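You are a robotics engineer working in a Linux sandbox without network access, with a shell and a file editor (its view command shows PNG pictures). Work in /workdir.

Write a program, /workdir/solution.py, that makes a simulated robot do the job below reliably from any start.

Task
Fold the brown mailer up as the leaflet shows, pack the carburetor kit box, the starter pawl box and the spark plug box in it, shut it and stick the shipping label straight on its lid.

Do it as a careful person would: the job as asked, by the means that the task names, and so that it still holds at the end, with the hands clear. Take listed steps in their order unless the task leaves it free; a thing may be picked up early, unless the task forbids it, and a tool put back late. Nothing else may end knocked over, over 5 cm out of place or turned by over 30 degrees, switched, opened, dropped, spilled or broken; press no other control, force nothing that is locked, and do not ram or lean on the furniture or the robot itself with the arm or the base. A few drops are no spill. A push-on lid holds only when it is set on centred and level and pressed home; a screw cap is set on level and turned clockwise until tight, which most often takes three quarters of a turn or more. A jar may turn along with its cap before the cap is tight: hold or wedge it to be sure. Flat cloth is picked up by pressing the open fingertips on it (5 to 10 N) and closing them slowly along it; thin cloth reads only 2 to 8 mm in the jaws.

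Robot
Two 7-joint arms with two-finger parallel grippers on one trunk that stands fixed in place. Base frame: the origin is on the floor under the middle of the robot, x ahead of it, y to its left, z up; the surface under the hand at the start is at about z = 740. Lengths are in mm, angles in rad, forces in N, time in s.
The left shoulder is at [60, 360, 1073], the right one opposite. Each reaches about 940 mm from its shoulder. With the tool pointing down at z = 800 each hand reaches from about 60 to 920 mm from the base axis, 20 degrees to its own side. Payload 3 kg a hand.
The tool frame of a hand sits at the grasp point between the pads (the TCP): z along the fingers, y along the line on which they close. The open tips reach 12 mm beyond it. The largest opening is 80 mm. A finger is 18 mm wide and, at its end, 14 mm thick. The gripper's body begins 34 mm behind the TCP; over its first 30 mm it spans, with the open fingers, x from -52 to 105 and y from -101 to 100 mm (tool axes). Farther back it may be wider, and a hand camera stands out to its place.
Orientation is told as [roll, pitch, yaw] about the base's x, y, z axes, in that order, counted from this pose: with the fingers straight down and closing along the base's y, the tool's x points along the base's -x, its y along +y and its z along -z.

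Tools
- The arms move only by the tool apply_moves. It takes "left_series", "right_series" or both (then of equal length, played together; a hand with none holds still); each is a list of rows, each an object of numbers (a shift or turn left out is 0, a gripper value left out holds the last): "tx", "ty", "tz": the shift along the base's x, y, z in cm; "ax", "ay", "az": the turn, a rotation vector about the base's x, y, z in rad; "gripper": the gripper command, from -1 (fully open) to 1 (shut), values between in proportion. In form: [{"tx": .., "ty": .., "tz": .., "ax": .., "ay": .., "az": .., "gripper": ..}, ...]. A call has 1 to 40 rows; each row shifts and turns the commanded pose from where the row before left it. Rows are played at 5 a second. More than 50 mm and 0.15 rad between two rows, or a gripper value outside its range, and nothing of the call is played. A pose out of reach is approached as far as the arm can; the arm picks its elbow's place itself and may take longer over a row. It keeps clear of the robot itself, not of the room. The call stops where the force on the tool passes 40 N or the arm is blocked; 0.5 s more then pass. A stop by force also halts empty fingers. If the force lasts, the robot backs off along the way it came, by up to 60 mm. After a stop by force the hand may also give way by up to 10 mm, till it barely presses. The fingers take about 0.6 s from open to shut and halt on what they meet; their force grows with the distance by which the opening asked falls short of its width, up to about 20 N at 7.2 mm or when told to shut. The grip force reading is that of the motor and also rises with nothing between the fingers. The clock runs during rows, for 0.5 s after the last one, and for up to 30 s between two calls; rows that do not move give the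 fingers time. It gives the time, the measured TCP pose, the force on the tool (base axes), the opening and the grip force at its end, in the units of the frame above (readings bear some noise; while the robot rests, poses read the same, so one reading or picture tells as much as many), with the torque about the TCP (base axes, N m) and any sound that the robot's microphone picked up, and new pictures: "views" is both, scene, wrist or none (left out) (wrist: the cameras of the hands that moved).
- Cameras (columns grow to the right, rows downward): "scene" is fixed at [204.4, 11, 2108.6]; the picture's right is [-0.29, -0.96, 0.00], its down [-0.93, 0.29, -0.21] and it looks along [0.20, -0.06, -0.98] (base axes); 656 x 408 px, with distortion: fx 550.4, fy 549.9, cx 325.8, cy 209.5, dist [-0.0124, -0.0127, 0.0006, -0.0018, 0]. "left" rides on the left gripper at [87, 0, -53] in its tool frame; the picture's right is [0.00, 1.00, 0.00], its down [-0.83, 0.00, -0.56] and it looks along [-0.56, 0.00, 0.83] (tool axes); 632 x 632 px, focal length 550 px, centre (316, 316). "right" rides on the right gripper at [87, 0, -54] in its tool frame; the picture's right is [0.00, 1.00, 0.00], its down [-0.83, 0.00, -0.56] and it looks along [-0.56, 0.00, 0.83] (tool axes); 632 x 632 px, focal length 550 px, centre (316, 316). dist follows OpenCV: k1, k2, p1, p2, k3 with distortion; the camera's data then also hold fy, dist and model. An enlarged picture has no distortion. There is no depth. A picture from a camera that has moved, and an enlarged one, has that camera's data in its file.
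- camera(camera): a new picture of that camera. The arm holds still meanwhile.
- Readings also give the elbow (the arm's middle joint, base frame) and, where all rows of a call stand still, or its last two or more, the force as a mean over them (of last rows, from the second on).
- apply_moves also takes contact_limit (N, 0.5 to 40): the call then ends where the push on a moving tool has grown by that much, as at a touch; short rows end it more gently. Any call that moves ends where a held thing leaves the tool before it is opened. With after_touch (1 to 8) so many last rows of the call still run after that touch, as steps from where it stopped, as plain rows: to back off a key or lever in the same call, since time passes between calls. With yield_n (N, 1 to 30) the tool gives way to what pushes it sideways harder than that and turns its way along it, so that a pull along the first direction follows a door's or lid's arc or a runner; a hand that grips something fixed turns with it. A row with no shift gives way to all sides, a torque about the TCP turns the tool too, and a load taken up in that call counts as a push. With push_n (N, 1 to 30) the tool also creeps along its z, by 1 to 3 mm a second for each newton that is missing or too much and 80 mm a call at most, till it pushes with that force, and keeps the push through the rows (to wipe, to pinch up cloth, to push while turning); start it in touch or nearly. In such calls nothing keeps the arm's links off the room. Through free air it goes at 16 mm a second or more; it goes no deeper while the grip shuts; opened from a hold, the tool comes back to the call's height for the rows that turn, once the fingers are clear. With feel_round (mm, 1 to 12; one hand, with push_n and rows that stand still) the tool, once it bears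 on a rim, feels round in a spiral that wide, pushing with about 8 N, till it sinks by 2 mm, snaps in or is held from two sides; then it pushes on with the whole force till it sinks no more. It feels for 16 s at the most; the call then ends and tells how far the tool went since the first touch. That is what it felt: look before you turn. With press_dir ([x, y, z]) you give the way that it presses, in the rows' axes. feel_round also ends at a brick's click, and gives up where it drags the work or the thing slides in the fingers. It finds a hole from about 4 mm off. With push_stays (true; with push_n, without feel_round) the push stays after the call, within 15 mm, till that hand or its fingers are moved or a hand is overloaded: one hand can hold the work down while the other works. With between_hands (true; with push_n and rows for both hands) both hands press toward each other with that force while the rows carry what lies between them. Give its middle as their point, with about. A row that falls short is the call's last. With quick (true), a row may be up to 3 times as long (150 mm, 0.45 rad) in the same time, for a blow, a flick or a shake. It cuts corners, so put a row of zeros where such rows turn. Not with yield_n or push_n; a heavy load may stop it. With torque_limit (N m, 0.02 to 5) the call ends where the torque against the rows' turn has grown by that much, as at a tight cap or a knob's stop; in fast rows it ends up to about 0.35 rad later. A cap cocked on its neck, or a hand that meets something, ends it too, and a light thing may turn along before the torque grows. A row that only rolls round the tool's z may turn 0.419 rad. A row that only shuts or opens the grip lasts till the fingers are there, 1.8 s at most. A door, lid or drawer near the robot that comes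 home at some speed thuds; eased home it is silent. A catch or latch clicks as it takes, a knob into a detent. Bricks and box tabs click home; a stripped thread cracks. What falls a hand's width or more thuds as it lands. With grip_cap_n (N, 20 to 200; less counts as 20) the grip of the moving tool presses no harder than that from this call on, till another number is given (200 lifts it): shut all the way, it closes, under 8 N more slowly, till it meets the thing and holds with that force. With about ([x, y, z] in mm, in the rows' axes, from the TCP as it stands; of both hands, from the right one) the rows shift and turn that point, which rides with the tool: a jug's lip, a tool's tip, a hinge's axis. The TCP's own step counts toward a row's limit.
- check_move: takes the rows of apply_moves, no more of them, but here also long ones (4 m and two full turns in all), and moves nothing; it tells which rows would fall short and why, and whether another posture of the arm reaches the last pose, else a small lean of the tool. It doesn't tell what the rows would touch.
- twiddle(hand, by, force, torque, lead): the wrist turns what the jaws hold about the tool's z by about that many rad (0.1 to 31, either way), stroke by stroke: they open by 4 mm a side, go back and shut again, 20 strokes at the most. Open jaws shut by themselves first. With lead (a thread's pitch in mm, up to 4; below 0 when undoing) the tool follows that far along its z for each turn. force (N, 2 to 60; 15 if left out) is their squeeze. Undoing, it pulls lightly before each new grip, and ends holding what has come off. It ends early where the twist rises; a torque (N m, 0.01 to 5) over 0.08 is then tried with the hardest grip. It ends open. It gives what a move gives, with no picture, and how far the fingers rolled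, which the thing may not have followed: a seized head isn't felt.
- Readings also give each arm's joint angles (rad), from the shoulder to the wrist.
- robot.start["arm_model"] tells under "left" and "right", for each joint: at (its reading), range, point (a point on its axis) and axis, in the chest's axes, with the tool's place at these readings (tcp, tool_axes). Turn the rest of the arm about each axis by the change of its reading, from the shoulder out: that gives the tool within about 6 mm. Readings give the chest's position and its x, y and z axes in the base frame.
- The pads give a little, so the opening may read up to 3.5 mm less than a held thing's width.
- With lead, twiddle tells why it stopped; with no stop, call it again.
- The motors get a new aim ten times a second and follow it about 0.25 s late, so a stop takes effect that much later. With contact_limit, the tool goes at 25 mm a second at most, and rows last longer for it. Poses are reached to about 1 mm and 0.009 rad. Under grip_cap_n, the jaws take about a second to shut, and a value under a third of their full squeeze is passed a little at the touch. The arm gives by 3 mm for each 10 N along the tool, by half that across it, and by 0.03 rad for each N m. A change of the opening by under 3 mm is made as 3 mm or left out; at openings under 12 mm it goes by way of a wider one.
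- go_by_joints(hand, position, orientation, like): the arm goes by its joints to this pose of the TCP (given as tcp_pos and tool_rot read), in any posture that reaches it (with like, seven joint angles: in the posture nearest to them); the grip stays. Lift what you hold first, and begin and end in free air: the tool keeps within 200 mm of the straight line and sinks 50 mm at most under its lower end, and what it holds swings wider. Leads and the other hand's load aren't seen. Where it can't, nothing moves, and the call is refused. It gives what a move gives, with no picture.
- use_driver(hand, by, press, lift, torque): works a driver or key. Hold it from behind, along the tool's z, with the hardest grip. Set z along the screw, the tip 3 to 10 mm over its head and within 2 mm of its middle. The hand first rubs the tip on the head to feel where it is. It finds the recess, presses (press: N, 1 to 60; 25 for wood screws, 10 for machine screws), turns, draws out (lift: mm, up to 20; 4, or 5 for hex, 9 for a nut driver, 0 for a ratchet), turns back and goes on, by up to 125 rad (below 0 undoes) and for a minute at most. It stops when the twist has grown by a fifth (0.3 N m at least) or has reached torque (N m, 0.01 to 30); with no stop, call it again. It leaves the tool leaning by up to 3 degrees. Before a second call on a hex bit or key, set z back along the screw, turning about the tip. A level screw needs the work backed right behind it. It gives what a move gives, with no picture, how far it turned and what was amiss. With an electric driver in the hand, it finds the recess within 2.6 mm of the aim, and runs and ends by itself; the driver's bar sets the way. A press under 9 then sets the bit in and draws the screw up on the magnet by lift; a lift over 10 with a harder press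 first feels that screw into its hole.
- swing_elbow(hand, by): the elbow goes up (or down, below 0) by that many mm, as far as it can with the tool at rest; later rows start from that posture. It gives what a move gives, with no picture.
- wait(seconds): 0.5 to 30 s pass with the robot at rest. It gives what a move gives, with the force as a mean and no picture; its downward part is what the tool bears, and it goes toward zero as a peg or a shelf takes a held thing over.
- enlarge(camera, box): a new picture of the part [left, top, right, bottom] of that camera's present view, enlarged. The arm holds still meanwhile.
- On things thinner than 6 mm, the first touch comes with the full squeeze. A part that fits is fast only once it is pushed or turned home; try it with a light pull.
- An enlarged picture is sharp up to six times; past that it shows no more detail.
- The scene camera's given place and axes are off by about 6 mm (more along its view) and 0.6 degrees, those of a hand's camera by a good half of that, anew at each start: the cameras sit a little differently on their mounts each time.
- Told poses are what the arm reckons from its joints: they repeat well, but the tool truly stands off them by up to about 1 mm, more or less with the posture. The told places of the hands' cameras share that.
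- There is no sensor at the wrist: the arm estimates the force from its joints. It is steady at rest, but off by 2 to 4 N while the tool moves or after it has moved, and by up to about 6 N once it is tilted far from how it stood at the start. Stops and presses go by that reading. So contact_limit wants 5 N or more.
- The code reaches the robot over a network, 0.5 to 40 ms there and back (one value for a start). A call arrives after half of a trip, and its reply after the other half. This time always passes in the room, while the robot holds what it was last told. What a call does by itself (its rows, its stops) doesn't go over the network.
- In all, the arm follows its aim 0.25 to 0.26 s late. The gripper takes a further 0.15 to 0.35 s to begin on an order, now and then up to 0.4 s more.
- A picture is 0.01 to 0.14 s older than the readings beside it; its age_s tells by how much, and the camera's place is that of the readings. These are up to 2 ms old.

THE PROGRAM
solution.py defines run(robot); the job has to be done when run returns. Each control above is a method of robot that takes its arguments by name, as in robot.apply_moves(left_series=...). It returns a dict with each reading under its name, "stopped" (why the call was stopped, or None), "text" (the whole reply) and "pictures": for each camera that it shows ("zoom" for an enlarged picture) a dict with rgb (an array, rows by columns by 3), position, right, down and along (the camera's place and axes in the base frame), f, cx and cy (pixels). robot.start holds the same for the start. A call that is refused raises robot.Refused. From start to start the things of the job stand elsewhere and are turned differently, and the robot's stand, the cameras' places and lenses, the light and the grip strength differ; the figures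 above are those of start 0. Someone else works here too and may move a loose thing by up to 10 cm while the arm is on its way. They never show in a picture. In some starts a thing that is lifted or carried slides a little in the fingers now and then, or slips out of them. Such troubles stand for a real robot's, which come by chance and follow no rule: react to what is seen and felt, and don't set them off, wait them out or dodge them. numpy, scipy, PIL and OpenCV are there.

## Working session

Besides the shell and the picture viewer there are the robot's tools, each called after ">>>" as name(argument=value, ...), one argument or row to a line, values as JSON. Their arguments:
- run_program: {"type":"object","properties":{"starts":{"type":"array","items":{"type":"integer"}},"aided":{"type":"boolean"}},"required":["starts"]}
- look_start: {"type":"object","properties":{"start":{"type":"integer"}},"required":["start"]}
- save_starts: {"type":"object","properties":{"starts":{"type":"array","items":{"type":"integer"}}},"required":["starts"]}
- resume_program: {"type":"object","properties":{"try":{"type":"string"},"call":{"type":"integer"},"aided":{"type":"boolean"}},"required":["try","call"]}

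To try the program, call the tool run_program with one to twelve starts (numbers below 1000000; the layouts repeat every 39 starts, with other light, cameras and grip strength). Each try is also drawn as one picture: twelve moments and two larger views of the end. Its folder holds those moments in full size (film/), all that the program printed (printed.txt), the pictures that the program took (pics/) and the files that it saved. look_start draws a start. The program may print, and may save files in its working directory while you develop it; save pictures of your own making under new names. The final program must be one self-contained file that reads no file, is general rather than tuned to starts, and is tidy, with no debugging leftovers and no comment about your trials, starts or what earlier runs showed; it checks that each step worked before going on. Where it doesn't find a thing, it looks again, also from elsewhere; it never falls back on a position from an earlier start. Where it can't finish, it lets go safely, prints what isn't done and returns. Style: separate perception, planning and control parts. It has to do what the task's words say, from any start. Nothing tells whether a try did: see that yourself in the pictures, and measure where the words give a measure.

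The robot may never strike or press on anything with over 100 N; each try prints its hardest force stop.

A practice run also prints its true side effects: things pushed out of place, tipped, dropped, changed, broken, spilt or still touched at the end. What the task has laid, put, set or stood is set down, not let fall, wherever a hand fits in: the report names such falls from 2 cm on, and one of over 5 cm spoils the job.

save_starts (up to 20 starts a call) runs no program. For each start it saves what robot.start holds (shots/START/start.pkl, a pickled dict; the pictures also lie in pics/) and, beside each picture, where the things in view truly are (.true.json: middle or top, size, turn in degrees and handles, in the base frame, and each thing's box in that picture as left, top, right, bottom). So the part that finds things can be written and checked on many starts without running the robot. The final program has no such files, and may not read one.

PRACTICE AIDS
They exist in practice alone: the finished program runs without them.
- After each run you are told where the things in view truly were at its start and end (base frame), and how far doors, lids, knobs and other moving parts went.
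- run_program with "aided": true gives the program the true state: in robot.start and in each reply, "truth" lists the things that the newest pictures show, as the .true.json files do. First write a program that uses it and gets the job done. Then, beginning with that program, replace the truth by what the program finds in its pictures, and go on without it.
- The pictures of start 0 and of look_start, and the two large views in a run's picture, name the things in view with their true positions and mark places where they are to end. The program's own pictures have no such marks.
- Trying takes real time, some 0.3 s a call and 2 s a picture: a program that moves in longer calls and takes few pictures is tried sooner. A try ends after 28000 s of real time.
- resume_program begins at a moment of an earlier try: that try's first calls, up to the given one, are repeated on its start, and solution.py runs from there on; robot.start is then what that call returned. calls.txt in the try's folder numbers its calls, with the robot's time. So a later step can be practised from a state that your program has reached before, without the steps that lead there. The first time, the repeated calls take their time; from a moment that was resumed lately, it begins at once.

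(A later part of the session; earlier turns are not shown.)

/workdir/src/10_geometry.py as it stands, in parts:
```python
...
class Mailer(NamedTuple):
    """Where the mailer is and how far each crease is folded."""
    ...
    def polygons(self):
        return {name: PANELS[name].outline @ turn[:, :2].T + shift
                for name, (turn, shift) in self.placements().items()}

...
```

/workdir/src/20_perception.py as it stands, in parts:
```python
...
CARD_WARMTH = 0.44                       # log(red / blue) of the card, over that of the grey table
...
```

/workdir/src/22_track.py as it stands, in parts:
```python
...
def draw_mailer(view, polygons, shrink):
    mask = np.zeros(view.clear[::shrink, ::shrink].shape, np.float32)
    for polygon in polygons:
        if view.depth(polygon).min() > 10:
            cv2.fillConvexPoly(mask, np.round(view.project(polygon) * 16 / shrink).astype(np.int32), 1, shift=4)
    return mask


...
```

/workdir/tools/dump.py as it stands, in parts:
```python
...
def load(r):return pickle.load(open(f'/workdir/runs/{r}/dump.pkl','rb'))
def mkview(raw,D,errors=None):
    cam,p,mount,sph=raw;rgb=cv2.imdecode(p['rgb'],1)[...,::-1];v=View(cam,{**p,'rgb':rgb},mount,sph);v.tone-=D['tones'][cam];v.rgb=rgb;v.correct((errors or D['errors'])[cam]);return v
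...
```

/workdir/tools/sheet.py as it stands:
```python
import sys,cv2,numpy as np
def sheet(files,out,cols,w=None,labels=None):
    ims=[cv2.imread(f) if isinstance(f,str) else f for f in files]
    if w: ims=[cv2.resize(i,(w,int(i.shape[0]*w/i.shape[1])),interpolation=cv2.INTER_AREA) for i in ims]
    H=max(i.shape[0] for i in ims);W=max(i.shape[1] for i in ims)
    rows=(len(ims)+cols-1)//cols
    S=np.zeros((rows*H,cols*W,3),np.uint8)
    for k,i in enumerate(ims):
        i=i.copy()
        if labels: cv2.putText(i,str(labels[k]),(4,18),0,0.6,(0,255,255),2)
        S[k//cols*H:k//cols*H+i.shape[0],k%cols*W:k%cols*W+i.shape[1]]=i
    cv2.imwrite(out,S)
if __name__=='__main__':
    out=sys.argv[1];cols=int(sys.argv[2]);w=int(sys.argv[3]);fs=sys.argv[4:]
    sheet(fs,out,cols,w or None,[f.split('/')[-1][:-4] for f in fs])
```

```bash
cd /workdir; sed -n 341,700p src/50_job.py; cat src/90_dev.py; cat mk.sh
```

```text
            hand = self.pick_box(name)
            box, pose_at = self.boxes[name], functools.partial(packing_pose, self.mailer.frame, name)
            self.go_round(hand, pose_at(95, box.size[1] - 8))
            self.confirm()
            self.set_down(hand, box, pose_at)
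            self.look()
            if not box_in_mailer(self.views, name, self.mailer):
                raise Failed(f"the {name} is not in the mailer")
        del self.boxes[name]

    # ---- the front and back walls

    def fold_front_wall(self):
        if abs(self.mailer.x - self.edge - 100) > 9 or abs(wrap(self.mailer.yaw + 90)) > 5:
            self.place_blank()
        aside = np.clip(self.mailer.y - np.interp(self.mailer.x, (360, 440), (25, -80)), -40, 32)
        frame = self.frame("right").moved(aside)
        outside = behind(frame, -1, WALL_CREASE + WALL + 12, 0, 28)
        self.stand_by("left")
        self.arms.travel("right", outside + 110 * Z, ready_for=on_wall(frame, -1, 70))
        self.press("left", self.frame("left").pose(-aside, 21, 0, 180, (14, 26)), 27)
        self.arms.go("right", *[outside + height * Z for height in (75, 45, 28, 20)])
        if self.arms.go("right", outside + -12 * Z, step=5, contact_limit=7):
            self.edge -= 16
            raise Failed("the blank does not overhang the table")
        self.arms.go("right", *[under_front_wall(frame, angle) for angle in (0, 8, 18, 30, 42, 52)],
                     *[on_wall(frame, -1, angle) for angle in range(70, 151, 10)], step=8)
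        self.arms.wait(6)
        self.arms.go("right", *[on_wall(frame, -1, angle) for angle in (125, 100, 70)], step=15)
        self.arms.lift("right", 90)
        self.arms.lift("left", 130)
        self.arms.travel("left", scoop(self.frame("left"), 125, 150))
        self.look({"front wall": 84})
        self.check("front wall", 72)

    def hold_base(self):
        self.press("right", self.frame("right").pose(-20, -30, 0, 0, (0, -14)), 25, confirmed=True)

    def raise_lid(self):
        """Tip the blank to get a finger under the tuck flap, and swing that up."""
        if self.fold("back wall") > 30:
            return
        self.arms.travel("left", scoop(self.frame("left"), 125, 150))
        held = self.shift("right", self.pinch("right", FAR_PINCH), self.places.back)
        self.look()
        frame, tipped = self.frame("left"), functools.partial(tipping_blank, self.frame("right"), wall_pinch(held, 0))
        self.arms.move({"right": [tipped(angle) for angle in (4, 8, 12, 15, 15, 15)],
                        "left": [scoop(frame, *place) for place in
                                 ((120, 130), (115, 110), (108, 90), (100, 70), (90, 14), (60, 12))]},
                       step=10, turn=4, carrying=True)
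        self.arms.move({"right": [tipped(angle) for angle in (10, 5, 2, 0)],
                        "left": [scoop(frame, 62, 14), *[scoop_swing(frame, angle) for angle in (12, 16, 21)]]},
                       step=7, turn=2.5, carrying=True)
        self.unpinch("right", held)
        self.hold_base()
        self.arms.go("left", *[scoop_swing(frame, angle) for angle in range(25, 91, 5)], step=10)
        self.arms.wait(4)
        self.arms.go("left", *[behind_flap(frame.moved(32), angle) for angle in (86, 75, 65, 55, 46, 37)], step=15)
        self.look({"back wall": 44, "lid": 0, "tuck flap": 0})
        self.check("back wall", 30)

    def fold_back_wall(self):
        if self.fold("back wall") > 60:
            return
        frame = self.frame("left").moved(32)
        way = way_behind_lid(frame, self.fold("back wall"))
        if self.arms.force("right")[2] < 9:
            self.hold_base()
        if np.linalg.norm(way[0].p - self.arms.aim["left"].p) > 70:
            del way[0]
            self.go_round("left", way[0] + 50 * Z)
        self.arms.go("left", *way, step=15)
        self.arms.go("left", *[on_wall(frame, 1, angle) for angle in (80, 90, 100, 110, 120, 130, 140, 145, 150)],
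                     step=5)
        self.arms.wait(10)
        self.arms.go("left", *[on_wall(frame, 1, angle) for angle in (130, 110, 90, 70)],
                     behind(frame, 1, 162, 45, 30), leanest("left", lambda lean: behind(frame, 1, 222, 160, lean), 20),
                     step=12)
        self.arms.go("left", self.arms.aim["left"] + frame.way(230, -20, 20))
        self.arms.lift("right", 140)
        self.stand_by("right", "left")
        self.look({"back wall": 75, "lid": -22, "tuck flap": 0})
        self.check("back wall", 60)

    # ---- the ears and the sides

    def fold_ear(self, hand, end):
        self.bring_to(self.places.sides)
        other, ear = OTHER[hand], f"{hand} {ENDS[end]} ear"
        frame, wall, first = self.frame(hand), self.fold(f"{ENDS[end]} wall"), self.fold(ear) - 8
        start = on_ear(frame, end, wall, first, 7)
        self.arms.travel(hand, start.drawn_back(130), swivel=55 if end > 0 else 30)
        if end > 0:
            self.press(other, strip_holder(self.frame(other), 0), 12)
        else:
            held = self.pinch(other)
            self.arms.go(other, wall_pinch(held, 0) + -3.5 * Z)
        self.arms.go(hand, *[start.drawn_back(distance) for distance in (95, 60, 36, 20, 9, 0)])
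        self.arms.go(hand, *[on_ear(frame, end, wall, angle) for angle in range(0, 151, 15) if angle > first], step=8)
        self.arms.wait(6)
        self.arms.go(hand, *[on_ear(frame, end, wall, angle) for angle in (130, 110, 90, 70)],
                     on_ear(frame, end, wall, 70, 6), step=12)
        self.arms.go(hand, self.arms.aim[hand].drawn_back(65), step=25)
        self.stand_by(hand)
        if end > 0:
            self.arms.lift(other, 130)
        else:
            self.unpinch(other, held)
        self.look({ear: 88, "back wall": min(self.fold("back wall"), 68)})
        self.check(ear, 72)

    def raise_side(self, hand, held):
        """The other hand tips the mailer, so that a finger gets under the side strip."""
        frame, other = self.frame(hand), OTHER[hand]
        self.arms.move({other: [wall_pinch(held, 0, roll) for roll in (4, 8, 12, 12, 12, 12)],
                        hand: [under_strip(frame, *place) for place in
                               ((250, 110), (250, 100), (250, 90), (250, 80), (242, 65), (224, 65))]},
                       step=10, turn=4, carrying=True)
        self.arms.move({other: [wall_pinch(held, 0, roll) for roll in (8, 4, 0)],
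                        hand: [under_strip(frame, u, 65) for u in (223, 220, 216)]}, turn=2, carrying=True)
        self.arms.go(hand, *[on_side(frame, *key) for key in SIDE_RAISING], step=8)

    def square_back_wall(self, hand):
        """Press on a back ear's top edge, which draws the back wall upright; returns the way to let it go."""
        frame, wall = self.frame(hand), self.fold("back wall")
        self.arms.travel(hand, on_ear_top(frame, wall, 70) + frame.way(0, -25), on_ear_top(frame, wall, 35))
        self.arms.go(hand, on_ear_top(frame, wall, 8), step=9)
        self.arms.bear(hand, 14, push_stays=True)
        offset = self.arms.aim[hand].p - on_ear_top(frame, wall).p
        self.arms.bear(hand, 14, *[on_ear_top(frame, angle) + offset for angle in (*np.linspace(wall, 90, 8)[1:], 90)],
                       push_stays=True)
        return [on_ear_top(frame, angle, above) + offset for angle, above in ((85, 3), (80, 8), (80, 90))]

    def lock_side(self, hand):
        """Squeeze the doubled wall, and press it down with the palm till its tabs snap in."""
        frame = self.frame(hand)
        for height in (33, 29, 37):
            self.arms.go(hand, *[squeezing(frame, height, width) for width in (31, 31, 26, 22, 18, 14, 14, 14, 14)],
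                         step=7, turn=5)
            self.arms.go(hand, frame.pose(98, 0, 28.5, width=14), *[round_side(frame, 28.5, 0)] * 5, turn=5)
            if 7 < self.arms.width(hand) < 11.5:
                break
            self.arms.grip(hand, 24)
        else:
            raise Failed("the inner wall does not come down")
        self.arms.go(hand, *[round_side(frame, height, 7) for height in (25, 22, 20, 19, 19, 19, 17.5, 17.5)])
        self.arms.go(hand, *[round_side(frame, 17.5, 12)] * 5)
        self.arms.go(hand, *[self.arms.aim[hand].grip(30)] * 4, frame.pose(96, 0, 130, width=30),
                     frame.pose(170, -10, 150, width=30), step=25)

    def roll_side(self, hand):
        other, (outer, top, inner) = OTHER[hand], [f"{hand} {part}" for part in STRIP]
        first = self.fold(f"{other} inner wall") < 45
        self.bring_to(self.places.sides)
        self.arms.travel(hand, under_strip(self.frame(hand), 255, 135))
        held = self.pinch(other)
        self.look()
        self.raise_side(hand, held)
        if first:
            self.arms.go(hand, *[on_side(self.frame(hand), *key) for key in SIDE_CREASING], step=10)
            self.unpinch(other, held)
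            letting_go = self.square_back_wall(other)
            self.look({"back wall": 91, outer: 39, top: 2, inner: 2})
        self.arms.go(hand, *[on_side(self.frame(hand), *key) for key in (SIDE_RAISING[-1], *SIDE_OVER_EARS)],
                     step=7, turn=5)
        if first:
            self.arms.go(other, *letting_go, step=20)
        self.arms.go(hand, *[on_side(self.frame(hand), *key) for key in SIDE_DOWN], step=5, turn=5)
        self.lock_side(hand)
        if not first:
            self.unpinch(other, held)
        self.stand_by(hand, other)
        self.look({"back wall": 85, outer: 90, top: 90, inner: 90})
        if self.fold(top) + self.fold(inner) < 168:
            raise Failed("the inner wall has not locked")

    # ---- the lid

    def pinch_flap(self, hand, outward):
        frame = self.frame(hand)
        pinch = functools.partial(flap_pinch, frame, outward, Lid.of(self.mailer), self.fold("tuck flap"))
        self.arms.travel(hand, pinch(100, 50) + frame.way(90, -30), pinch(85, 50), swivel=40)
        self.confirm()
        self.arms.go(hand, pinch(30, 50), step=15)
        self.arms.go(hand, *[pinch(30, width) for width in (20, 20, 0, 0, 0, 0, 0)])
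        if not 1.5 < self.arms.width(hand) < 4.5:
            raise Failed("the fingers missed the tuck flap")

    def release_flap(self, hand):
        opened = self.arms.aim[hand].grip(40)
        self.arms.go(hand, *[opened] * 4, opened.drawn_back(60), step=20)
        self.arms.go(hand, opened.drawn_back(70) + self.frame(hand).way(130, -20))

    def fold_wing(self, hand):
        self.stand_by(*HANDS)
        self.bring_to(self.places.packing)
        wing, frame, lid = f"{hand} lid wing", self.frame(hand), Lid.of(self.mailer)
        first = self.fold(wing) - 18
        self.pinch_flap(OTHER[hand], 15)
        self.arms.travel(hand, on_wing(frame, lid, first, 90) + frame.way(40, -20), on_wing(frame, lid, first, 60),
                         swivel=62)
        self.arms.go(hand, on_wing(frame, lid, first), step=15)
        self.arms.go(hand, *[on_wing(frame, lid, angle) for angle in range(0, 151, 15) if angle > first], step=9)
        self.arms.wait(5)
        self.arms.go(hand, *[on_wing(frame, lid, angle) for angle in (130, 110, 90, 75)],
                     on_wing(frame, lid, 75, 70), step=14)
        self.arms.go(hand, self.arms.aim[hand] + frame.way(110, -60))
        self.stand_by(hand)
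        self.release_flap(OTHER[hand])
        self.stand_by(OTHER[hand])
        self.look({wing: 90, "lid": self.fold("lid"), "tuck flap": self.fold("tuck flap")})
        self.check(wing, 80)

    def hold_rim(self, hand):
        frame = self.frame(hand)
        self.arms.travel(hand, rim_holder(frame, 120) + frame.way(20, -10), swivel=40)
        self.confirm()
        self.arms.go(hand, rim_holder(frame, 80), step=9)
        self.arms.hold_down(hand, 18, 8)

    def fold_flap(self):
        hand, holder = lid_hands(self.mailer)
        frame, lid, first = self.frame(hand), Lid.of(self.mailer), self.fold("tuck flap")
        self.hold_rim(holder)
        self.pinch_flap(hand, -10)
        pinch = functools.partial(flap_pinch, frame, -10, radius=30, width=0)
        self.arms.go(hand, *[pinch(lid.at(np.interp(flap - first, (0, 50), (lid.slope, 47))), flap)
                             for flap in range(10, 111, 10) if flap > first])
        self.arms.wait(4)
        self.arms.go(hand, *[pinch(lid.at(slope), flap) for slope, flap in ((49, 100), (52, 85), (56, 68))])
        opened = self.arms.aim[hand].grip(36)
        self.arms.go(hand, *[opened] * 4, opened.drawn_back(55), step=20)
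        self.look({"lid": 56 - lid.wall, "tuck flap": 65})
        self.check("tuck flap", 45)

    def shut_lid(self):
        hand, holder = lid_hands(self.mailer)
        frame, lid, flap = self.frame(hand), Lid.of(self.mailer), self.fold("tuck flap")
        if self.arms.force(holder)[2] < 9:
            self.hold_rim(holder)
        self.arms.travel(hand, peg(frame, lid.at(85), flap, 25, 60), peg(frame, lid, flap, 25, 45),
                         peg(frame, lid, flap, 25, 20), swivel=40)
        self.arms.go(hand, *[peg(frame, lid.at(lid.slope + turned), angle, loose) for turned, angle, loose in
                             ((0, flap, 25), (4, 85, 16), (10, 100, 8), (18, 112, 2))], step=8)
        self.arms.go(hand, *[peg(frame, lid.at(slope), 112) for slope in (100, 110, 120, 130, 140, 150, 155, 160)],
                     step=9)
        pegged = self.arms.aim[hand]
        _, v, z = frame.local(pegged.p + pegged.axes @ vec(0, -SIDE[hand] * pegged.width / 2, TIP))
        self.arms.go(hand, on_lid(frame, v - 3, z - 3, 24), on_lid(frame, -28, 80, 10), on_lid(frame, -32, 72), step=4)
        self.arms.go(hand, on_lid(frame, -32, 65), step=2)
        self.arms.go(hand, on_lid(frame, -32, 140), step=20)
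        self.arms.lift(holder, 80)
        self.stand_by(*HANDS)
        self.look({"back wall": 90, "lid": 90, "tuck flap": 90})
        if Lid.of(self.mailer).slope < 176:
            raise Failed("the lid stays open")

    # ---- the label

    def pick_label(self):
        """Take the label by the end that overhangs the feeder; returns how it is held."""
        self.arms.travel("right", viewing_pose("right", self.label.origin[:2], 90, 230))
        frame = self.label = self.search(find_label, [self.eyes.take("right"), self.eyes.take("scene")], "right")
        nip = plan_nip(self.arms.kinematics["right"], frame)
        v, z = -50 + 14 * sin(nip.lean), -14 * cos(nip.lean) - 3
        width = (4 - z) / sin(nip.lean)
        self.arms.travel("right", nip.pose(frame, -45, 110, width), ready_for=nip.pose(frame, -40, -13))
        self.eyes.take("right"), self.eyes.close_up(frame.origin[None], 110)
        self.arms.go("right", nip.pose(frame, v - 22, z + 30, width), nip.pose(frame, v - 22, z, width), step=20)
        self.arms.go("right", nip.pose(frame, v, z, width), step=6)
        self.arms.go("right", nip.pose(frame, v, z + 9, width), nip.pose(frame, v, z + 14, width / 2),
                     *[nip.pose(frame, v + 2, z + 18)] * 4, step=5)
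        self.arms.go("right", *[nip.pose(frame, *place) for place in ((-30, 30), (-15, 70), (-5, 130))], step=12)
        return nip

    def press_label(self, frame):
        """Dab the label down from its middle outward."""
        self.arms.travel("right", frame.pose(0, 0, 60, width=28))
        for v in (0, 14, 28, 41, -14, -28, -41):
            self.arms.go("right", self.arms.aim["right"] + 12 * Z, frame.pose(0, v, 9, width=28), step=15)
            self.arms.bear("right", 7)
        self.arms.lift("right", 90)

    def stick_label(self):
        nip = self.pick_label()
        frame = Frame(self.mailer.frame.point(20, 2), self.mailer.yaw, height=TABLE + RIM + 1)
        hovering = nip.pose(frame, -4, 140)
        self.arms.unfold("right", self.arms.aim["right"].toward(hovering, 0.4)._replace(lean=vec(0, 0)) + 40 * Z)
        self.arms.travel("right", hovering, ready_for=nip.pose(frame, -32, 14))
        self.look()
        self.arms.travel("left", label_lookout(frame))
        self.look()
        self.arms.go("right", *[nip.pose(frame, *place) for place in ((-4, 75), (-14, 50))], step=8)
        self.look()
        self.arms.go("right", nip.pose(frame, -32, 14), step=8)
        self.look()
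        self.arms.go("right", *[nip.pose(frame, -32, 14, 16)] * 4, nip.pose(frame, -64, 16, 16),
                     nip.pose(frame, -94, 40, 16), step=7)
        self.arms.lift("right", 90)
        self.look()
        self.stand_by("left")
        self.press_label(frame)
        self.stand_by("right")
        self.look()


def carry_out(job, steps):
    """Do the steps in turn, each with a few attempts; returns those that are not done."""
    for index, step in enumerate(steps):
        for attempt in range(ATTEMPTS):
            try:
                if attempt and job.mailer:
                    job.look_again(step.creases)
                step.action()
                break
            except Failed as failure:
                print(f"Trying to {step.name}: {failure}")
                job.back_off(isinstance(failure, Blocked))
        else:
            return steps[index:]
    return []


def run(robot):
    job = Job(robot)
    undone = carry_out(job, job.steps())
    print("Not done: " + "; ".join(step.name for step in undone) if undone else "The job is done.")


# ---- development shim
import pickle, base64, zlib, traceback, sys, time
np.set_printoptions(precision=1, suppress=True, linewidth=220)
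def short(n): return n.replace('left ','L').replace('right ','R').replace(' wall','').replace('wall ','').replace('front ear','fe').replace('back ear','be').replace('lid wing','wg').replace(' flap','')
class Tap:
    def __init__(s, robot, n=0, T=None):
        s.r = robot; s.n = n; s.Refused = robot.Refused; s.start = dict(robot.start); s.T = T or {}; s.trace = []; s.log = open('log.txt', 'w'); s.note('start', robot.start)
    def say(s, *a): print(f'#{s.n} {s.clock:.0f}s', *a, file=s.log, flush=True)
    def note(s, name, r, kw={}):
        s.clock = r.get('clock', getattr(s, '__dict__').get('clock', 0)); f = sys._getframe(2); L = []
        while f:
            if isinstance(f.f_locals.get('self'), Workplace): L.append(f'{f.f_code.co_name}:{f.f_lineno}')
            f = f.f_back
        now = {t['name'].replace('brown mailer ', ''): {**t, 'n': s.n} for t in r.get('truth') or []}; s.T.update(now)
        notes = [l[:120] for l in r.get('text', '').split('\n') if l.startswith('heard') or 'out of reach' in l] + ([f"STOP {r['stopped'][:150]}"] if r.get('stopped') else [])
        s.trace.append(dict(n=s.n, call=name, at=L, truth=now, notes=notes, hands=[h for h in HANDS if h + '_series' in kw or kw.get('hand') == h], **{k: v for k, v in r.items() if k.startswith(('left', 'right', 'clock'))}))
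        if notes: s.say(L[:1], *notes)
        return r
    def __getattr__(s, name):
        def f(**kw):
            s.n += 1
            try: return s.note(name, getattr(s.r, name)(**kw), kw)
            except s.Refused as e: s.say('REFUSED', name, kw.get('hand'), np.array(kw.get('position', 0)), str(e)[:160]); raise
        return f
def true_mailer(T, old=None):
    m = T['brown mailer']; folds = dict(old.folds) if old else dict.fromkeys(CREASES, 0.)
    folds.update({k: T[k]['now'] for k in CREASES if k in T})
    M = Mailer(*m['centre'][:2], m['yaw'], folds); new = [k for k in CREASES if k in T and T[k].get('n') == m.get('n')]
    def res(v):
        pl = Mailer(*v, folds).placements(); r = [v[0] - M.x, v[1] - M.y, v[2] - M.yaw]
        for k in new:
            R, t = pl[k]; a = np.array(T[k]['axis']); d = R[:, :2] @ PANELS[k].pivot + t - T[k]['pivot']; w = R[:, :2] @ PANELS[k].axis
            if PANELS[k].parent == 'base' or max(abs(f) for f in folds.values()) < 2:
                r += list(np.cross(a, w)[2:] * 100)
                mid = np.array(PANELS[k].pivot, float)
                if k.startswith(('left','right')): mid[1] = {'ont ear': -94, 'ack ear': 94, 'id wing': 184}.get(k[-7:], 0)
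                r += [np.cross(R[:, :2] @ mid + t - T[k]['pivot'], w)[2]]
        return r
    return Mailer(*least_squares(res, M[:3]).x, folds)

def describe(m): return f'{m.x:.1f} {m.y:.1f} {m.yaw:.1f} ' + ' '.join(f'{short(k)}={v:.0f}' for k, v in m.folds.items() if abs(v) > 1.5)
class DevEyes(Eyes):
    def _view(s, camera, picture):
        v = super()._view(camera, picture)
        v.raw = (camera, {**picture, 'rgb': cv2.imencode('.jpg', picture['rgb'][..., ::-1], [1, 97, cv2.IMWRITE_JPEG_SAMPLING_FACTOR, cv2.IMWRITE_JPEG_SAMPLING_FACTOR_444])[1]}, v.mount, robot_spheres(s.arms))
        s.shots.append((s.arms.robot.n, v.raw)); return v
real_track = track_mailer
def run(robot):
    global track_mailer
    now = robot.start if 'left_tcp_pos' in robot.start else robot.wait(seconds=0.5)
    state = min(STATES, key=lambda st: np.linalg.norm(vec(*st['tcp']) - now['left_tcp_pos']) + np.linalg.norm(vec(*st['tcp2']) - now['right_tcp_pos']) + abs(st['clock'] - now['clock']) / 10 * (st['clock'] > 0)) if now['clock'] > 1 else None
    tap = Tap(robot, *((state['n'] + (now is not robot.start), state['T']) if state else ()))
    if state: tap.start.update({**now, **state['start']})
    job = Job(tap); job.eyes = eyes = DevEyes(job.arms); eyes.shots = []; looks = []; states = []
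    if state:
        job.mailer = Mailer(*state['mailer']); job.edge = state['edge']; job.label = Frame(*state['label'], height=FEEDER_TOP); job.places = state['places'] and WorkPlaces(*state['places'])
        job.boxes = {k: Box(*b) for k, b in state['boxes'].items()}; eyes.errors, eyes.tones = state['errors'], state['tones']
        job.arms.aim = {h: Pose(*p) for h, p in state['aim'].items()}; eyes.take('scene')
    def track(views, expected, worked, *more):
        T = {k: t for k, t in tap.T.items() if t['n'] >= tap.n - len(views) + 1}
        true = true_mailer({'brown mailer': tap.T['brown mailer'], **T}, expected) if T else None
        seen = None if TRUTH == 2 else real_track(views, expected, worked, *more)
        looks.append(dict(n=tap.n, step=step, by=sys._getframe(1).f_code.co_name, views=[v.raw for v in views], expected=tuple(expected), worked=worked, true=true and tuple(true), listed=list(T), errors=dict(eyes.errors), tones=dict(eyes.tones)))
        if sys._getframe(1).f_code.co_name != 'confirm' or TRUTH < 2: tap.say('true' if true else 'seen', describe(true or seen) if true or seen else None, *(['| miss', vec(*seen[:3]) - true[:3], {short(k): round(seen.folds[k] - true.folds[k]) for k in CREASES if k in T and abs(seen.folds[k] - true.folds[k]) > 3}] if seen and true else ['| LOST'] if TRUTH < 2 and not seen else []))
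        return true if TRUTH and true else seen
    track_mailer = track
    def wrapped(i, name, f):
        def g():
            nonlocal step
            step = i; tap.say(f'--- {i} {name}'); m = job
            if i: states.append(dict(step=i, n=tap.n, clock=tap.clock, tcp=m.arms.readings['left_tcp_pos'], tcp2=m.arms.readings['right_tcp_pos'], T=dict(tap.T), start={k: tap.start[k] for k in ('arm_model', 'chest position')}, mailer=tuple(m.mailer), edge=m.edge, label=(m.label.origin, m.label.yaw), places=m.places and tuple(m.places), boxes={k: tuple(b) for k, b in m.boxes.items()}, errors=eyes.errors, tones=eyes.tones, aim={h: tuple(p) for h, p in m.arms.aim.items()}))
            try: f()
            except Failed as e: tap.say('FAILED', e); raise
        return g
    step = 0; steps = [st._replace(action=wrapped(i, st.name, st.action)) for i, st in enumerate(job.steps())][state['step'] if state else 0:UNTIL]
    try: print('undone', [st.name for st in carry_out(job, steps)][:1], f'{tap.clock:.0f}s')
    except Exception: print(traceback.format_exc()[-600:])
    pickle.dump(dict(trace=tap.trace, looks=looks, shots=eyes.shots, errors=eyes.errors, tones=eyes.tones, edge=job.edge), open('dump.pkl', 'wb')); pickle.dump(states, open('states.pkl', 'wb'))
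#!/bin/bash
# mk.sh "TRUTH=2;UNTIL=99;ATTEMPTS=1" [run:step ...]   |   mk.sh final
cd /workdir
if [ "$1" = final ]; then cat src/[1-5]*.py > solution.py; else
cat src/[1-5]*.py src/90_dev.py > solution.py; echo "TRUTH=1;UNTIL=99;$1" >> solution.py; shift
python3 - "$@" >> solution.py <<'P'
import sys,pickle,zlib,base64,glob
S=[]
for a in sys.argv[1:]:
    r,i,*k=a.split(':');st=[s for s in pickle.load(open(f'runs/{r}/states.pkl','rb')) if s['step']==int(i)][int(k[0]) if k else 0];S.append(st);print(r,'call',st['n'],st['clock'],file=sys.stderr)
print(f"STATES=pickle.loads(zlib.decompress(base64.b64decode({base64.b64encode(zlib.compress(pickle.dumps(S)))!r})))")
P
fi
python3 -m py_compile solution.py && echo ok
```

```bash
cd /workdir; cat /tmp/dry.txt | cut -c1-260 | tail -60; cat dev/trk.py; cat dev/show.py; cat tools/dump.py; cat dev/tune.py
```

```text
0.T | l j2neg -39@23,-38@30(x26) ; r j2neg -21@10,-21@36(x12)
1.set_down:151<set_on_table:161 | l f-/box 6@36,9@5 ; l f+/box 1@31
1.pick_box:319<park_box:336 | l j7 8@11 ; l j4 4@28,8@31
1.pick_box:320<park_box:336 | l j7 3@11,7@19(x4)
1.stroke:267<place_blank:257T | l body/hand 14@25
1.go_round:100<find_box_again:294T | l j4 3@28,7@31
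1.pick_box:324<park_box:336 | l j4 2@28,6@31
1.go_round:100<set_on_table:160T | l j4 7@28,10@31
2.fold_front_wall:366 | r cam/hand 15@0,15@1(x39)
2.fold_front_wall:370 | r hand/arm 25@35
3.press:107<hold_base:377 | r j7 0@14,0@28(x12)
4.fold_back_wall:420 | r j7 5@28,8@14(x3)
9.raise_side:455<roll_side:498 | l f+/box 8@24,10@38
9.raise_side:459<roll_side:498 | l f+/box 9@24
11.pick_box:319<pack:341 | l j7 10@16
11.pick_box:320<pack:341 | l j7 4@16
12.draw_box:305<pick_box:317 | l blk/leaflet 0@23,0@25
12.pick_box:320<pack:341 | l body/leaflet 7@37,8@25 ; l j7 4@31
12.pick_box:319<pack:341 | l j7 9@31
13.pick_box:320<pack:341 | l j7 6@19
16.pinch_flap:524<fold_flap:565 | r reach -3@20
16.hold_rim:556<fold_flap:564T | r j4 6@27,7@33(x3)
16.hold_rim:558<fold_flap:564 | r j4 8@27,9@33
17.shut_lid:592 | r j4 9@27,10@33
18.pick_label:607<stick_label:625T | r j6 4@14
18.pick_label:609<stick_label:625 | r j6 5@34
18.pick_label:610<stick_label:625 | r j6 8@34
"""python3 dev/trk.py run[,run] [look|confirm] [steps] [-v]: real tracker against truth"""
import sys;sys.path.insert(0,'/workdir/tools')
from dump import *
import multiprocessing as mp,time
cv2.setNumThreads(1)
A=[a for a in sys.argv[1:] if a[0]!='-']
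runs=sorted(r.split('/')[-1] for a in A[0].split(',') for r in glob.glob(f'/workdir/runs/{a}*'))
kind=A[1] if len(A)>1 else 'all';steps=set(map(int,A[2].split(','))) if len(A)>2 else None
def one(r):
    D=load(r);out=[]
    for i,L in enumerate(D['looks']):
        if not L['true'] or kind not in('all',L['by']) or steps and L['step'] not in steps:continue
        views=[mkview(v,D,L['errors']) for v in L['views']];true=Mailer(*L['true']);exp=Mailer(*L['expected']);t=time.time()
        s=real_track(views,exp,L['worked']);t=time.time()-t
        if s is None:out.append((L['step'],L['by'],r,i,None,{},t));continue
        out.append((L['step'],L['by'],r,i,vec(*s[:3])-true[:3],{short(k):(round(s.folds[k]-true.folds[k]),round(true.folds[k])) for k in CREASES if k in L['listed']},t))
    return out
if __name__=='__main__':
    R=sorted((x for o in mp.Pool(2).map(one,runs,1) for x in o),key=lambda x:x[:4])
    for key,G in itertools.groupby(R,lambda x:x[:2]):
        G=list(G);E=np.array([g[4] for g in G if g[4] is not None]).reshape(-1,3);K={}
        for g in G:
            for k,(d,t) in g[5].items():K.setdefault(k,[]).append(d)
        print(*key,len(G),'lost',len(G)-len(E),'mean',E.mean(0) if len(E) else '','max',abs(E).max(0) if len(E) else '',' '.join(f'{k}:{min(v)}..{max(v)}' for k,v in K.items() if max(map(abs,v))>2),f'{max(g[6] for g in G):.1f}s')
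        for g in G:
            bad={k:v for k,v in g[5].items() if abs(v[0])>(6 if k in('back','lid','front') else 14)}
            if '-v' in sys.argv or g[4] is None or abs(g[4]).max()>2.5 or bad:print('     ',g[2],g[3],g[4],bad)
"""python3 dev/show.py run:look ... -> v/show.png (green true, red tracked); -c card image; -n no overlay"""
import sys;sys.path.insert(0,'/workdir/tools')
from dump import *
rows=[];C={}
for a in sys.argv[1:]:
    if a[0]=='-':continue
    r,i=a.split(':');D=C.get(r) or C.setdefault(r,load(r));L=D['looks'][int(i)];views=[mkview(v,D,L['errors']) for v in L['views']][-3:]
    s=real_track(views,Mailer(*L['expected']),L['worked']);t=L['true'] and Mailer(*L['true'])
    print(a,L['step'],L['by'],'\n exp ',describe(Mailer(*L['expected'])),'\n true',t and describe(t),'\n seen',s and describe(s))
    row=np.zeros((560,560*3,3),np.uint8)
    for k,v in enumerate(views):
        if '-c' in sys.argv:v.rgb=np.repeat(v.card[...,None]*255,3,2)
        im=overlay(v,*(() if '-n' in sys.argv else (t,s)),w=560);row[:im.shape[0],560*k:560*k+im.shape[1]]=im
    rows.append(row)
cv2.imwrite('/workdir/v/show.png',np.concatenate(rows))
import sys,pickle,glob,json;sys.path.insert(0,'/workdir');sys.path.insert(0,'/workdir/tools')
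exec(''.join(open(f).read() for f in sorted(glob.glob('/workdir/src/[1-5]*.py'))+['/workdir/src/90_dev.py']).replace('def run(','def run_('))
from sheet import sheet
def load(r):return pickle.load(open(f'/workdir/runs/{r}/dump.pkl','rb'))
def mkview(raw,D,errors=None):
    cam,p,mount,sph=raw;rgb=cv2.imdecode(p['rgb'],1)[...,::-1];v=View(cam,{**p,'rgb':rgb},mount,sph);v.tone-=D['tones'][cam];v.rgb=rgb;v.correct((errors or D['errors'])[cam]);return v
def overlay(v,*ms,w=None):
    im=np.ascontiguousarray(v.rgb[...,::-1]*(.6+.4*v.clear[...,None])).astype(np.uint8)
    for m,c in zip(ms,((0,255,0),(0,0,255),(255,0,0))):
        for P in (m.polygons().values() if m else []):
            if v.depth(P).min()>10:cv2.polylines(im,[np.round(v.project(P)*16).astype(np.int32)],True,c,1,cv2.LINE_AA,4)
    return cv2.resize(im,None,fx=w/max(im.shape),fy=w/max(im.shape),interpolation=cv2.INTER_AREA) if w else im
"""fit accuracy from perturbed truth"""
import sys;sys.path.insert(0,'/workdir/tools')
from dump import *
cv2.setNumThreads(1)
cases=[]
for r in ('070_start20','070_start14','070_start27','070_start23','070_start24','070_start2'):
    D=load(r)
    for i,L in enumerate(D['looks']):
        if L['by']=='look' and L['true'] and 3<=L['step']<17 and (r[-2:] in('20','27','14') or L['step']>7):cases.append((r,i,L,[mkview(v,D,L['errors']) for v in L['views']]))
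def ev(**kw):
    old=dict(P);P.update(kw);rng=np.random.default_rng(0);E=[];F=[];A=[]
    for r,i,L,views in cases:
        true=Mailer(*L['true']);exp=Mailer(*(true[:3]+rng.normal(size=3)*(2.5,2.5,1)),{k:v+(rng.normal()*3 if k in L['worked'] and 'top' not in k and 'inner' not in k else 0) for k,v in true.folds.items()})
        m,f=fit_outline(views,exp,{n:12 if n in L['worked'] else 3 for n,a in exp.folds.items() if n in L['worked'] or abs(a)>5});E.append(vec(*m[:3])-true[:3]);F.append(f)
        A+=[m.folds[k]-true.folds[k] for k in L['worked'] if k in L['listed'] and 'top' not in k and 'inner' not in k]
    E=np.array(E);print(kw,'rms',np.sqrt((E**2).mean(0)).round(2).tolist(),'mean',E.mean(0).round(2).tolist(),'max',abs(E).max(0),'found',np.percentile(F,(0,10,50)).round(2).tolist(),'ang',round(np.sqrt(np.mean(np.square(A))),2),round(np.abs(A).max(),1),flush=True);P.update(old);return E
if __name__=='__main__':
    print(len(cases))
    for a in sys.argv[1:]:eval(f'ev({a})')
```

```bash
cd /workdir; cat > /tmp/hist.py <<'E'
import sys;sys.path.insert(0,'/workdir/tools')
from dump import *
cv2.setNumThreads(1)
wb=np.arange(-0.6,2.81,0.2);gb=np.arange(-2.4,0.61,0.2)
H={k:np.zeros((2,len(gb)-1,len(wb)-1)) for k in('scene','hand')}
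for r in sorted(glob.glob('runs/070*')):
    D=load(r.split('/')[-1])
    for L in D['looks']:
        if L['by']!='look' or not L['true'] or L['step']<3:continue
        t=Mailer(*L['true'])
        for raw in L['views']:
            v=mkview(raw,D,L['errors']);m=draw_mailer(v,t.polygons().values(),2)
            k=np.ones((5,5));ins=cv2.erode(m,k)>0;out=(cv2.dilate(m,k)==0)&(cv2.dilate(m,np.ones((61,61)))>0);c=v.clear[::2,::2]>0
            T=v.tone[::2,::2];w=(T[...,0]-T[...,2])/CARD_WARMTH;g=T[...,1]
            for i,s in enumerate((ins&c,out&c)):H['scene' if v.camera=='scene' else 'hand'][i]+=np.histogram2d(g[s].clip(-2.39,.59),w[s].clip(-.59,2.79),(gb,wb))[0]
np.set_printoptions(precision=0,suppress=True,linewidth=200)
for k,h in H.items():
    for i in(0,1):
        print(k,'in' if i==0 else 'out');print('      ',' '.join(f'{x:4.1f}' for x in wb[:-1]))
        for g,row in zip(gb,h[i]/h[i].sum()*1000):print(f'{g:5.1f} ',' '.join(f'{x:4.0f}' if x>=.5 else '   .' for x in row))
E
OMP_NUM_THREADS=1 python3 /tmp/hist.py
```

```text
scene in
       -0.6 -0.4 -0.2  0.0  0.2  0.4  0.6  0.8  1.0  1.2  1.4  1.6  1.8  2.0  2.2  2.4  2.6
 -2.4     .    .    .    .    .    .    .    .    .    .    .    .    .    .    .    .    1
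 -2.2     .    .    .    .    .    .    .    .    .    .    .    .    .    .    .    .    1
 -2.0     .    .    .    .    .    .    .    .    .    .    .    .    .    .    .    .    1
 -1.8     .    .    .    .    .    .    .    .    .    .    .    .    1    1    1    1    1
 -1.6     .    .    .    .    .    .    .    1    1    1    1    1    1    1    1    1    1
 -1.4     .    .    .    .    .    .    .    2    2    1    1    1    1    2    2    1    .
 -1.2     .    .    .    .    .    .    1    4    3    2    2    1    1    2    1    .    .
 -1.0     1    .    .    .    .    .    5   12    7    6    2    1    1    .    .    .    .
 -0.8     2    .    .    .    .    .    5   41   25    6    .    .    .    .    .    .    .
 -0.6     1    .    .    .    .    1    7  133   85    6    .    .    .    .    .    .    .
 -0.4     .    .    .    .    .    .   19  429   51    1    .    .    .    .    .    .    .
 -0.2     .    .    .    .    .    .   24   69    1    .    .    .    .    .    .    .    1
  0.0     .    .    .    .    .    .    .    .    .    .    .    .    .    .    .    .    .
  0.2     .    .    .    .    .    .    .    .    .    .    .    .    .    .    .    .    .
  0.4     .    .    .    .    .    .    .    .    .    .    .    .    .    .    .    .    .
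scene out
       -0.6 -0.4 -0.2  0.0  0.2  0.4  0.6  0.8  1.0  1.2  1.4  1.6  1.8  2.0  2.2  2.4  2.6
 -2.4     .    .    .    .    .    .    .    .    .    .    .    .    .    .    .    .    .
 -2.2     .    .    .    .    .    .    .    .    .    .    .    .    .    .    .    .    .
 -2.0     .    .    .    .    .    .    .    .    .    .    .    .    .    .    .    .    .
 -1.8     .    .    .    .    .    .    .    .    .    .    .    .    .    .    .    .    .
 -1.6     .    .    .    1    1    .    .    .    .    .    .    .    .    .    .    .    .
 -1.4     .    .    .    2    1    .    .    .    .    .    .    .    .    .    .    .    .
 -1.2     1    .    1    1    1    .    .    1    .    .    .    .    .    .    .    .    .
 -1.0     2    .    5    1    .    .    1    1    2    2    1    .    .    .    .    .    .
 -0.8     2    .    9    2    2    3    7    6    3    1    .    .    .    .    .    .    .
 -0.6     .    .    5    8   15   22    6    1    1    1    .    .    .    .    .    .    .
 -0.4     .    .   21   71   45    2    1    2    .    .    .    .    .    .    .    .    .
 -0.2     .    .  188  284    1    .    1    1    .    .    .    .    .    .    .    .    .
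  0.0     .    .  232   25    .    .    .    .    .    .    .    .    .    .    .    .    .
  0.2     .    .    3    .    .    .    .    .    .    .    .    .    .    .    .    .    .
  0.4     .    .    .    .    .    .    .    .    .    .    .    .    .    .    .    .    .
hand in
       -0.6 -0.4 -0.2  0.0  0.2  0.4  0.6  0.8  1.0  1.2  1.4  1.6  1.8  2.0  2.2  2.4  2.6
 -2.4     .    .    .    .    .    .    .    .    .    .    .    .    .    .    .    .    1
 -2.2     .    .    .    .    .    .    .    .    .    .    .    .    .    .    .    .    1
 -2.0     .    .    .    .    .    .    .    .    .    .    1    1    .    .    .    .    2
 -1.8     .    .    .    .    .    .    .    .    1    1    1    1    1    1    1    1    4
 -1.6     .    .    .    .    .    .    .    1    2    2    2    1    1    2    3    3    5
 -1.4     1    .    .    .    .    .    1    3    5    6    5    2    4    7    8    8    5
 -1.2     1    .    .    .    .    .    2    7   16   22    9    5    8   12    9    3    1
 -1.0     2    .    .    .    .    .    5   12   39   37   10    6    5    5    1    .    .
 -0.8     3    .    .    .    .    .    4   26   70   38    2    1    .    .    .    .    .
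 -0.6     1    .    .    .    .    .    3   88  122   13    .    .    .    .    .    .    .
 -0.4     .    .    .    .    .    .    3  189   49    1    .    .    .    .    .    .    .
 -0.2     .    .    .    .    .    .    4   54    3    .    .    .    .    .    .    .    1
  0.0     .    .    .    .    .    .    .    .    .    .    .    .    .    .    .    .    .
  0.2     .    .    .    .    .    .    .    .    .    .    .    .    .    .    .    .    .
  0.4     .    .    .    .    .    .    .    .    .    .    .    .    .    .    .    .    .
hand out
       -0.6 -0.4 -0.2  0.0  0.2  0.4  0.6  0.8  1.0  1.2  1.4  1.6  1.8  2.0  2.2  2.4  2.6
 -2.4     .    1    1    1    .    .    .    .    .    .    .    .    .    .    .    .    .
 -2.2     .    .    .    .    .    .    .    .    1    .    1    .    1    1    .    .    .
 -2.0     .    .    .    .    .    1    2    1    .    1    1    2    2    1    .    .    .
 -1.8     .    .    .    .    1    1    1    .    .    1    2    3    2    1    .    .    .
 -1.6     .    .    .    .    1    .    .    .    1    1    4    4    1    .    .    .    .
 -1.4     1    .    .    .    2    1    .    1    1    4    8    3    1    .    1    .    .
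 -1.2     .    .    .    3    4    .    1    1    3    7   10    3    .    .    .    .    .
 -1.0     .    .    .    9    3    2    3    4    7   14   13    3    .    .    .    .    .
 -0.8     .    .    1   13    7   10   12    7    5    9   10    2    .    .    .    .    .
 -0.6     .    1    5   18   20   20    7    1    1    5    4    .    .    .    .    .    1
 -0.4     .    1   17   74   31    5    1    1    1    2    .    .    .    .    .    .    1
 -0.2     .    .  128  162    3    .    .    1    1    1    .    .    .    .    .    .    .
  0.0     .    1  175   41    .    .    .    .    .    .    .    .    .    .    .    .    .
  0.2     .    1   30    1    .    .    .    .    .    .    .    .    .    .    .    .    .
  0.4     .    .    .    .    .    .    .    .    .    .    .    .    .    .    .    .    .
```

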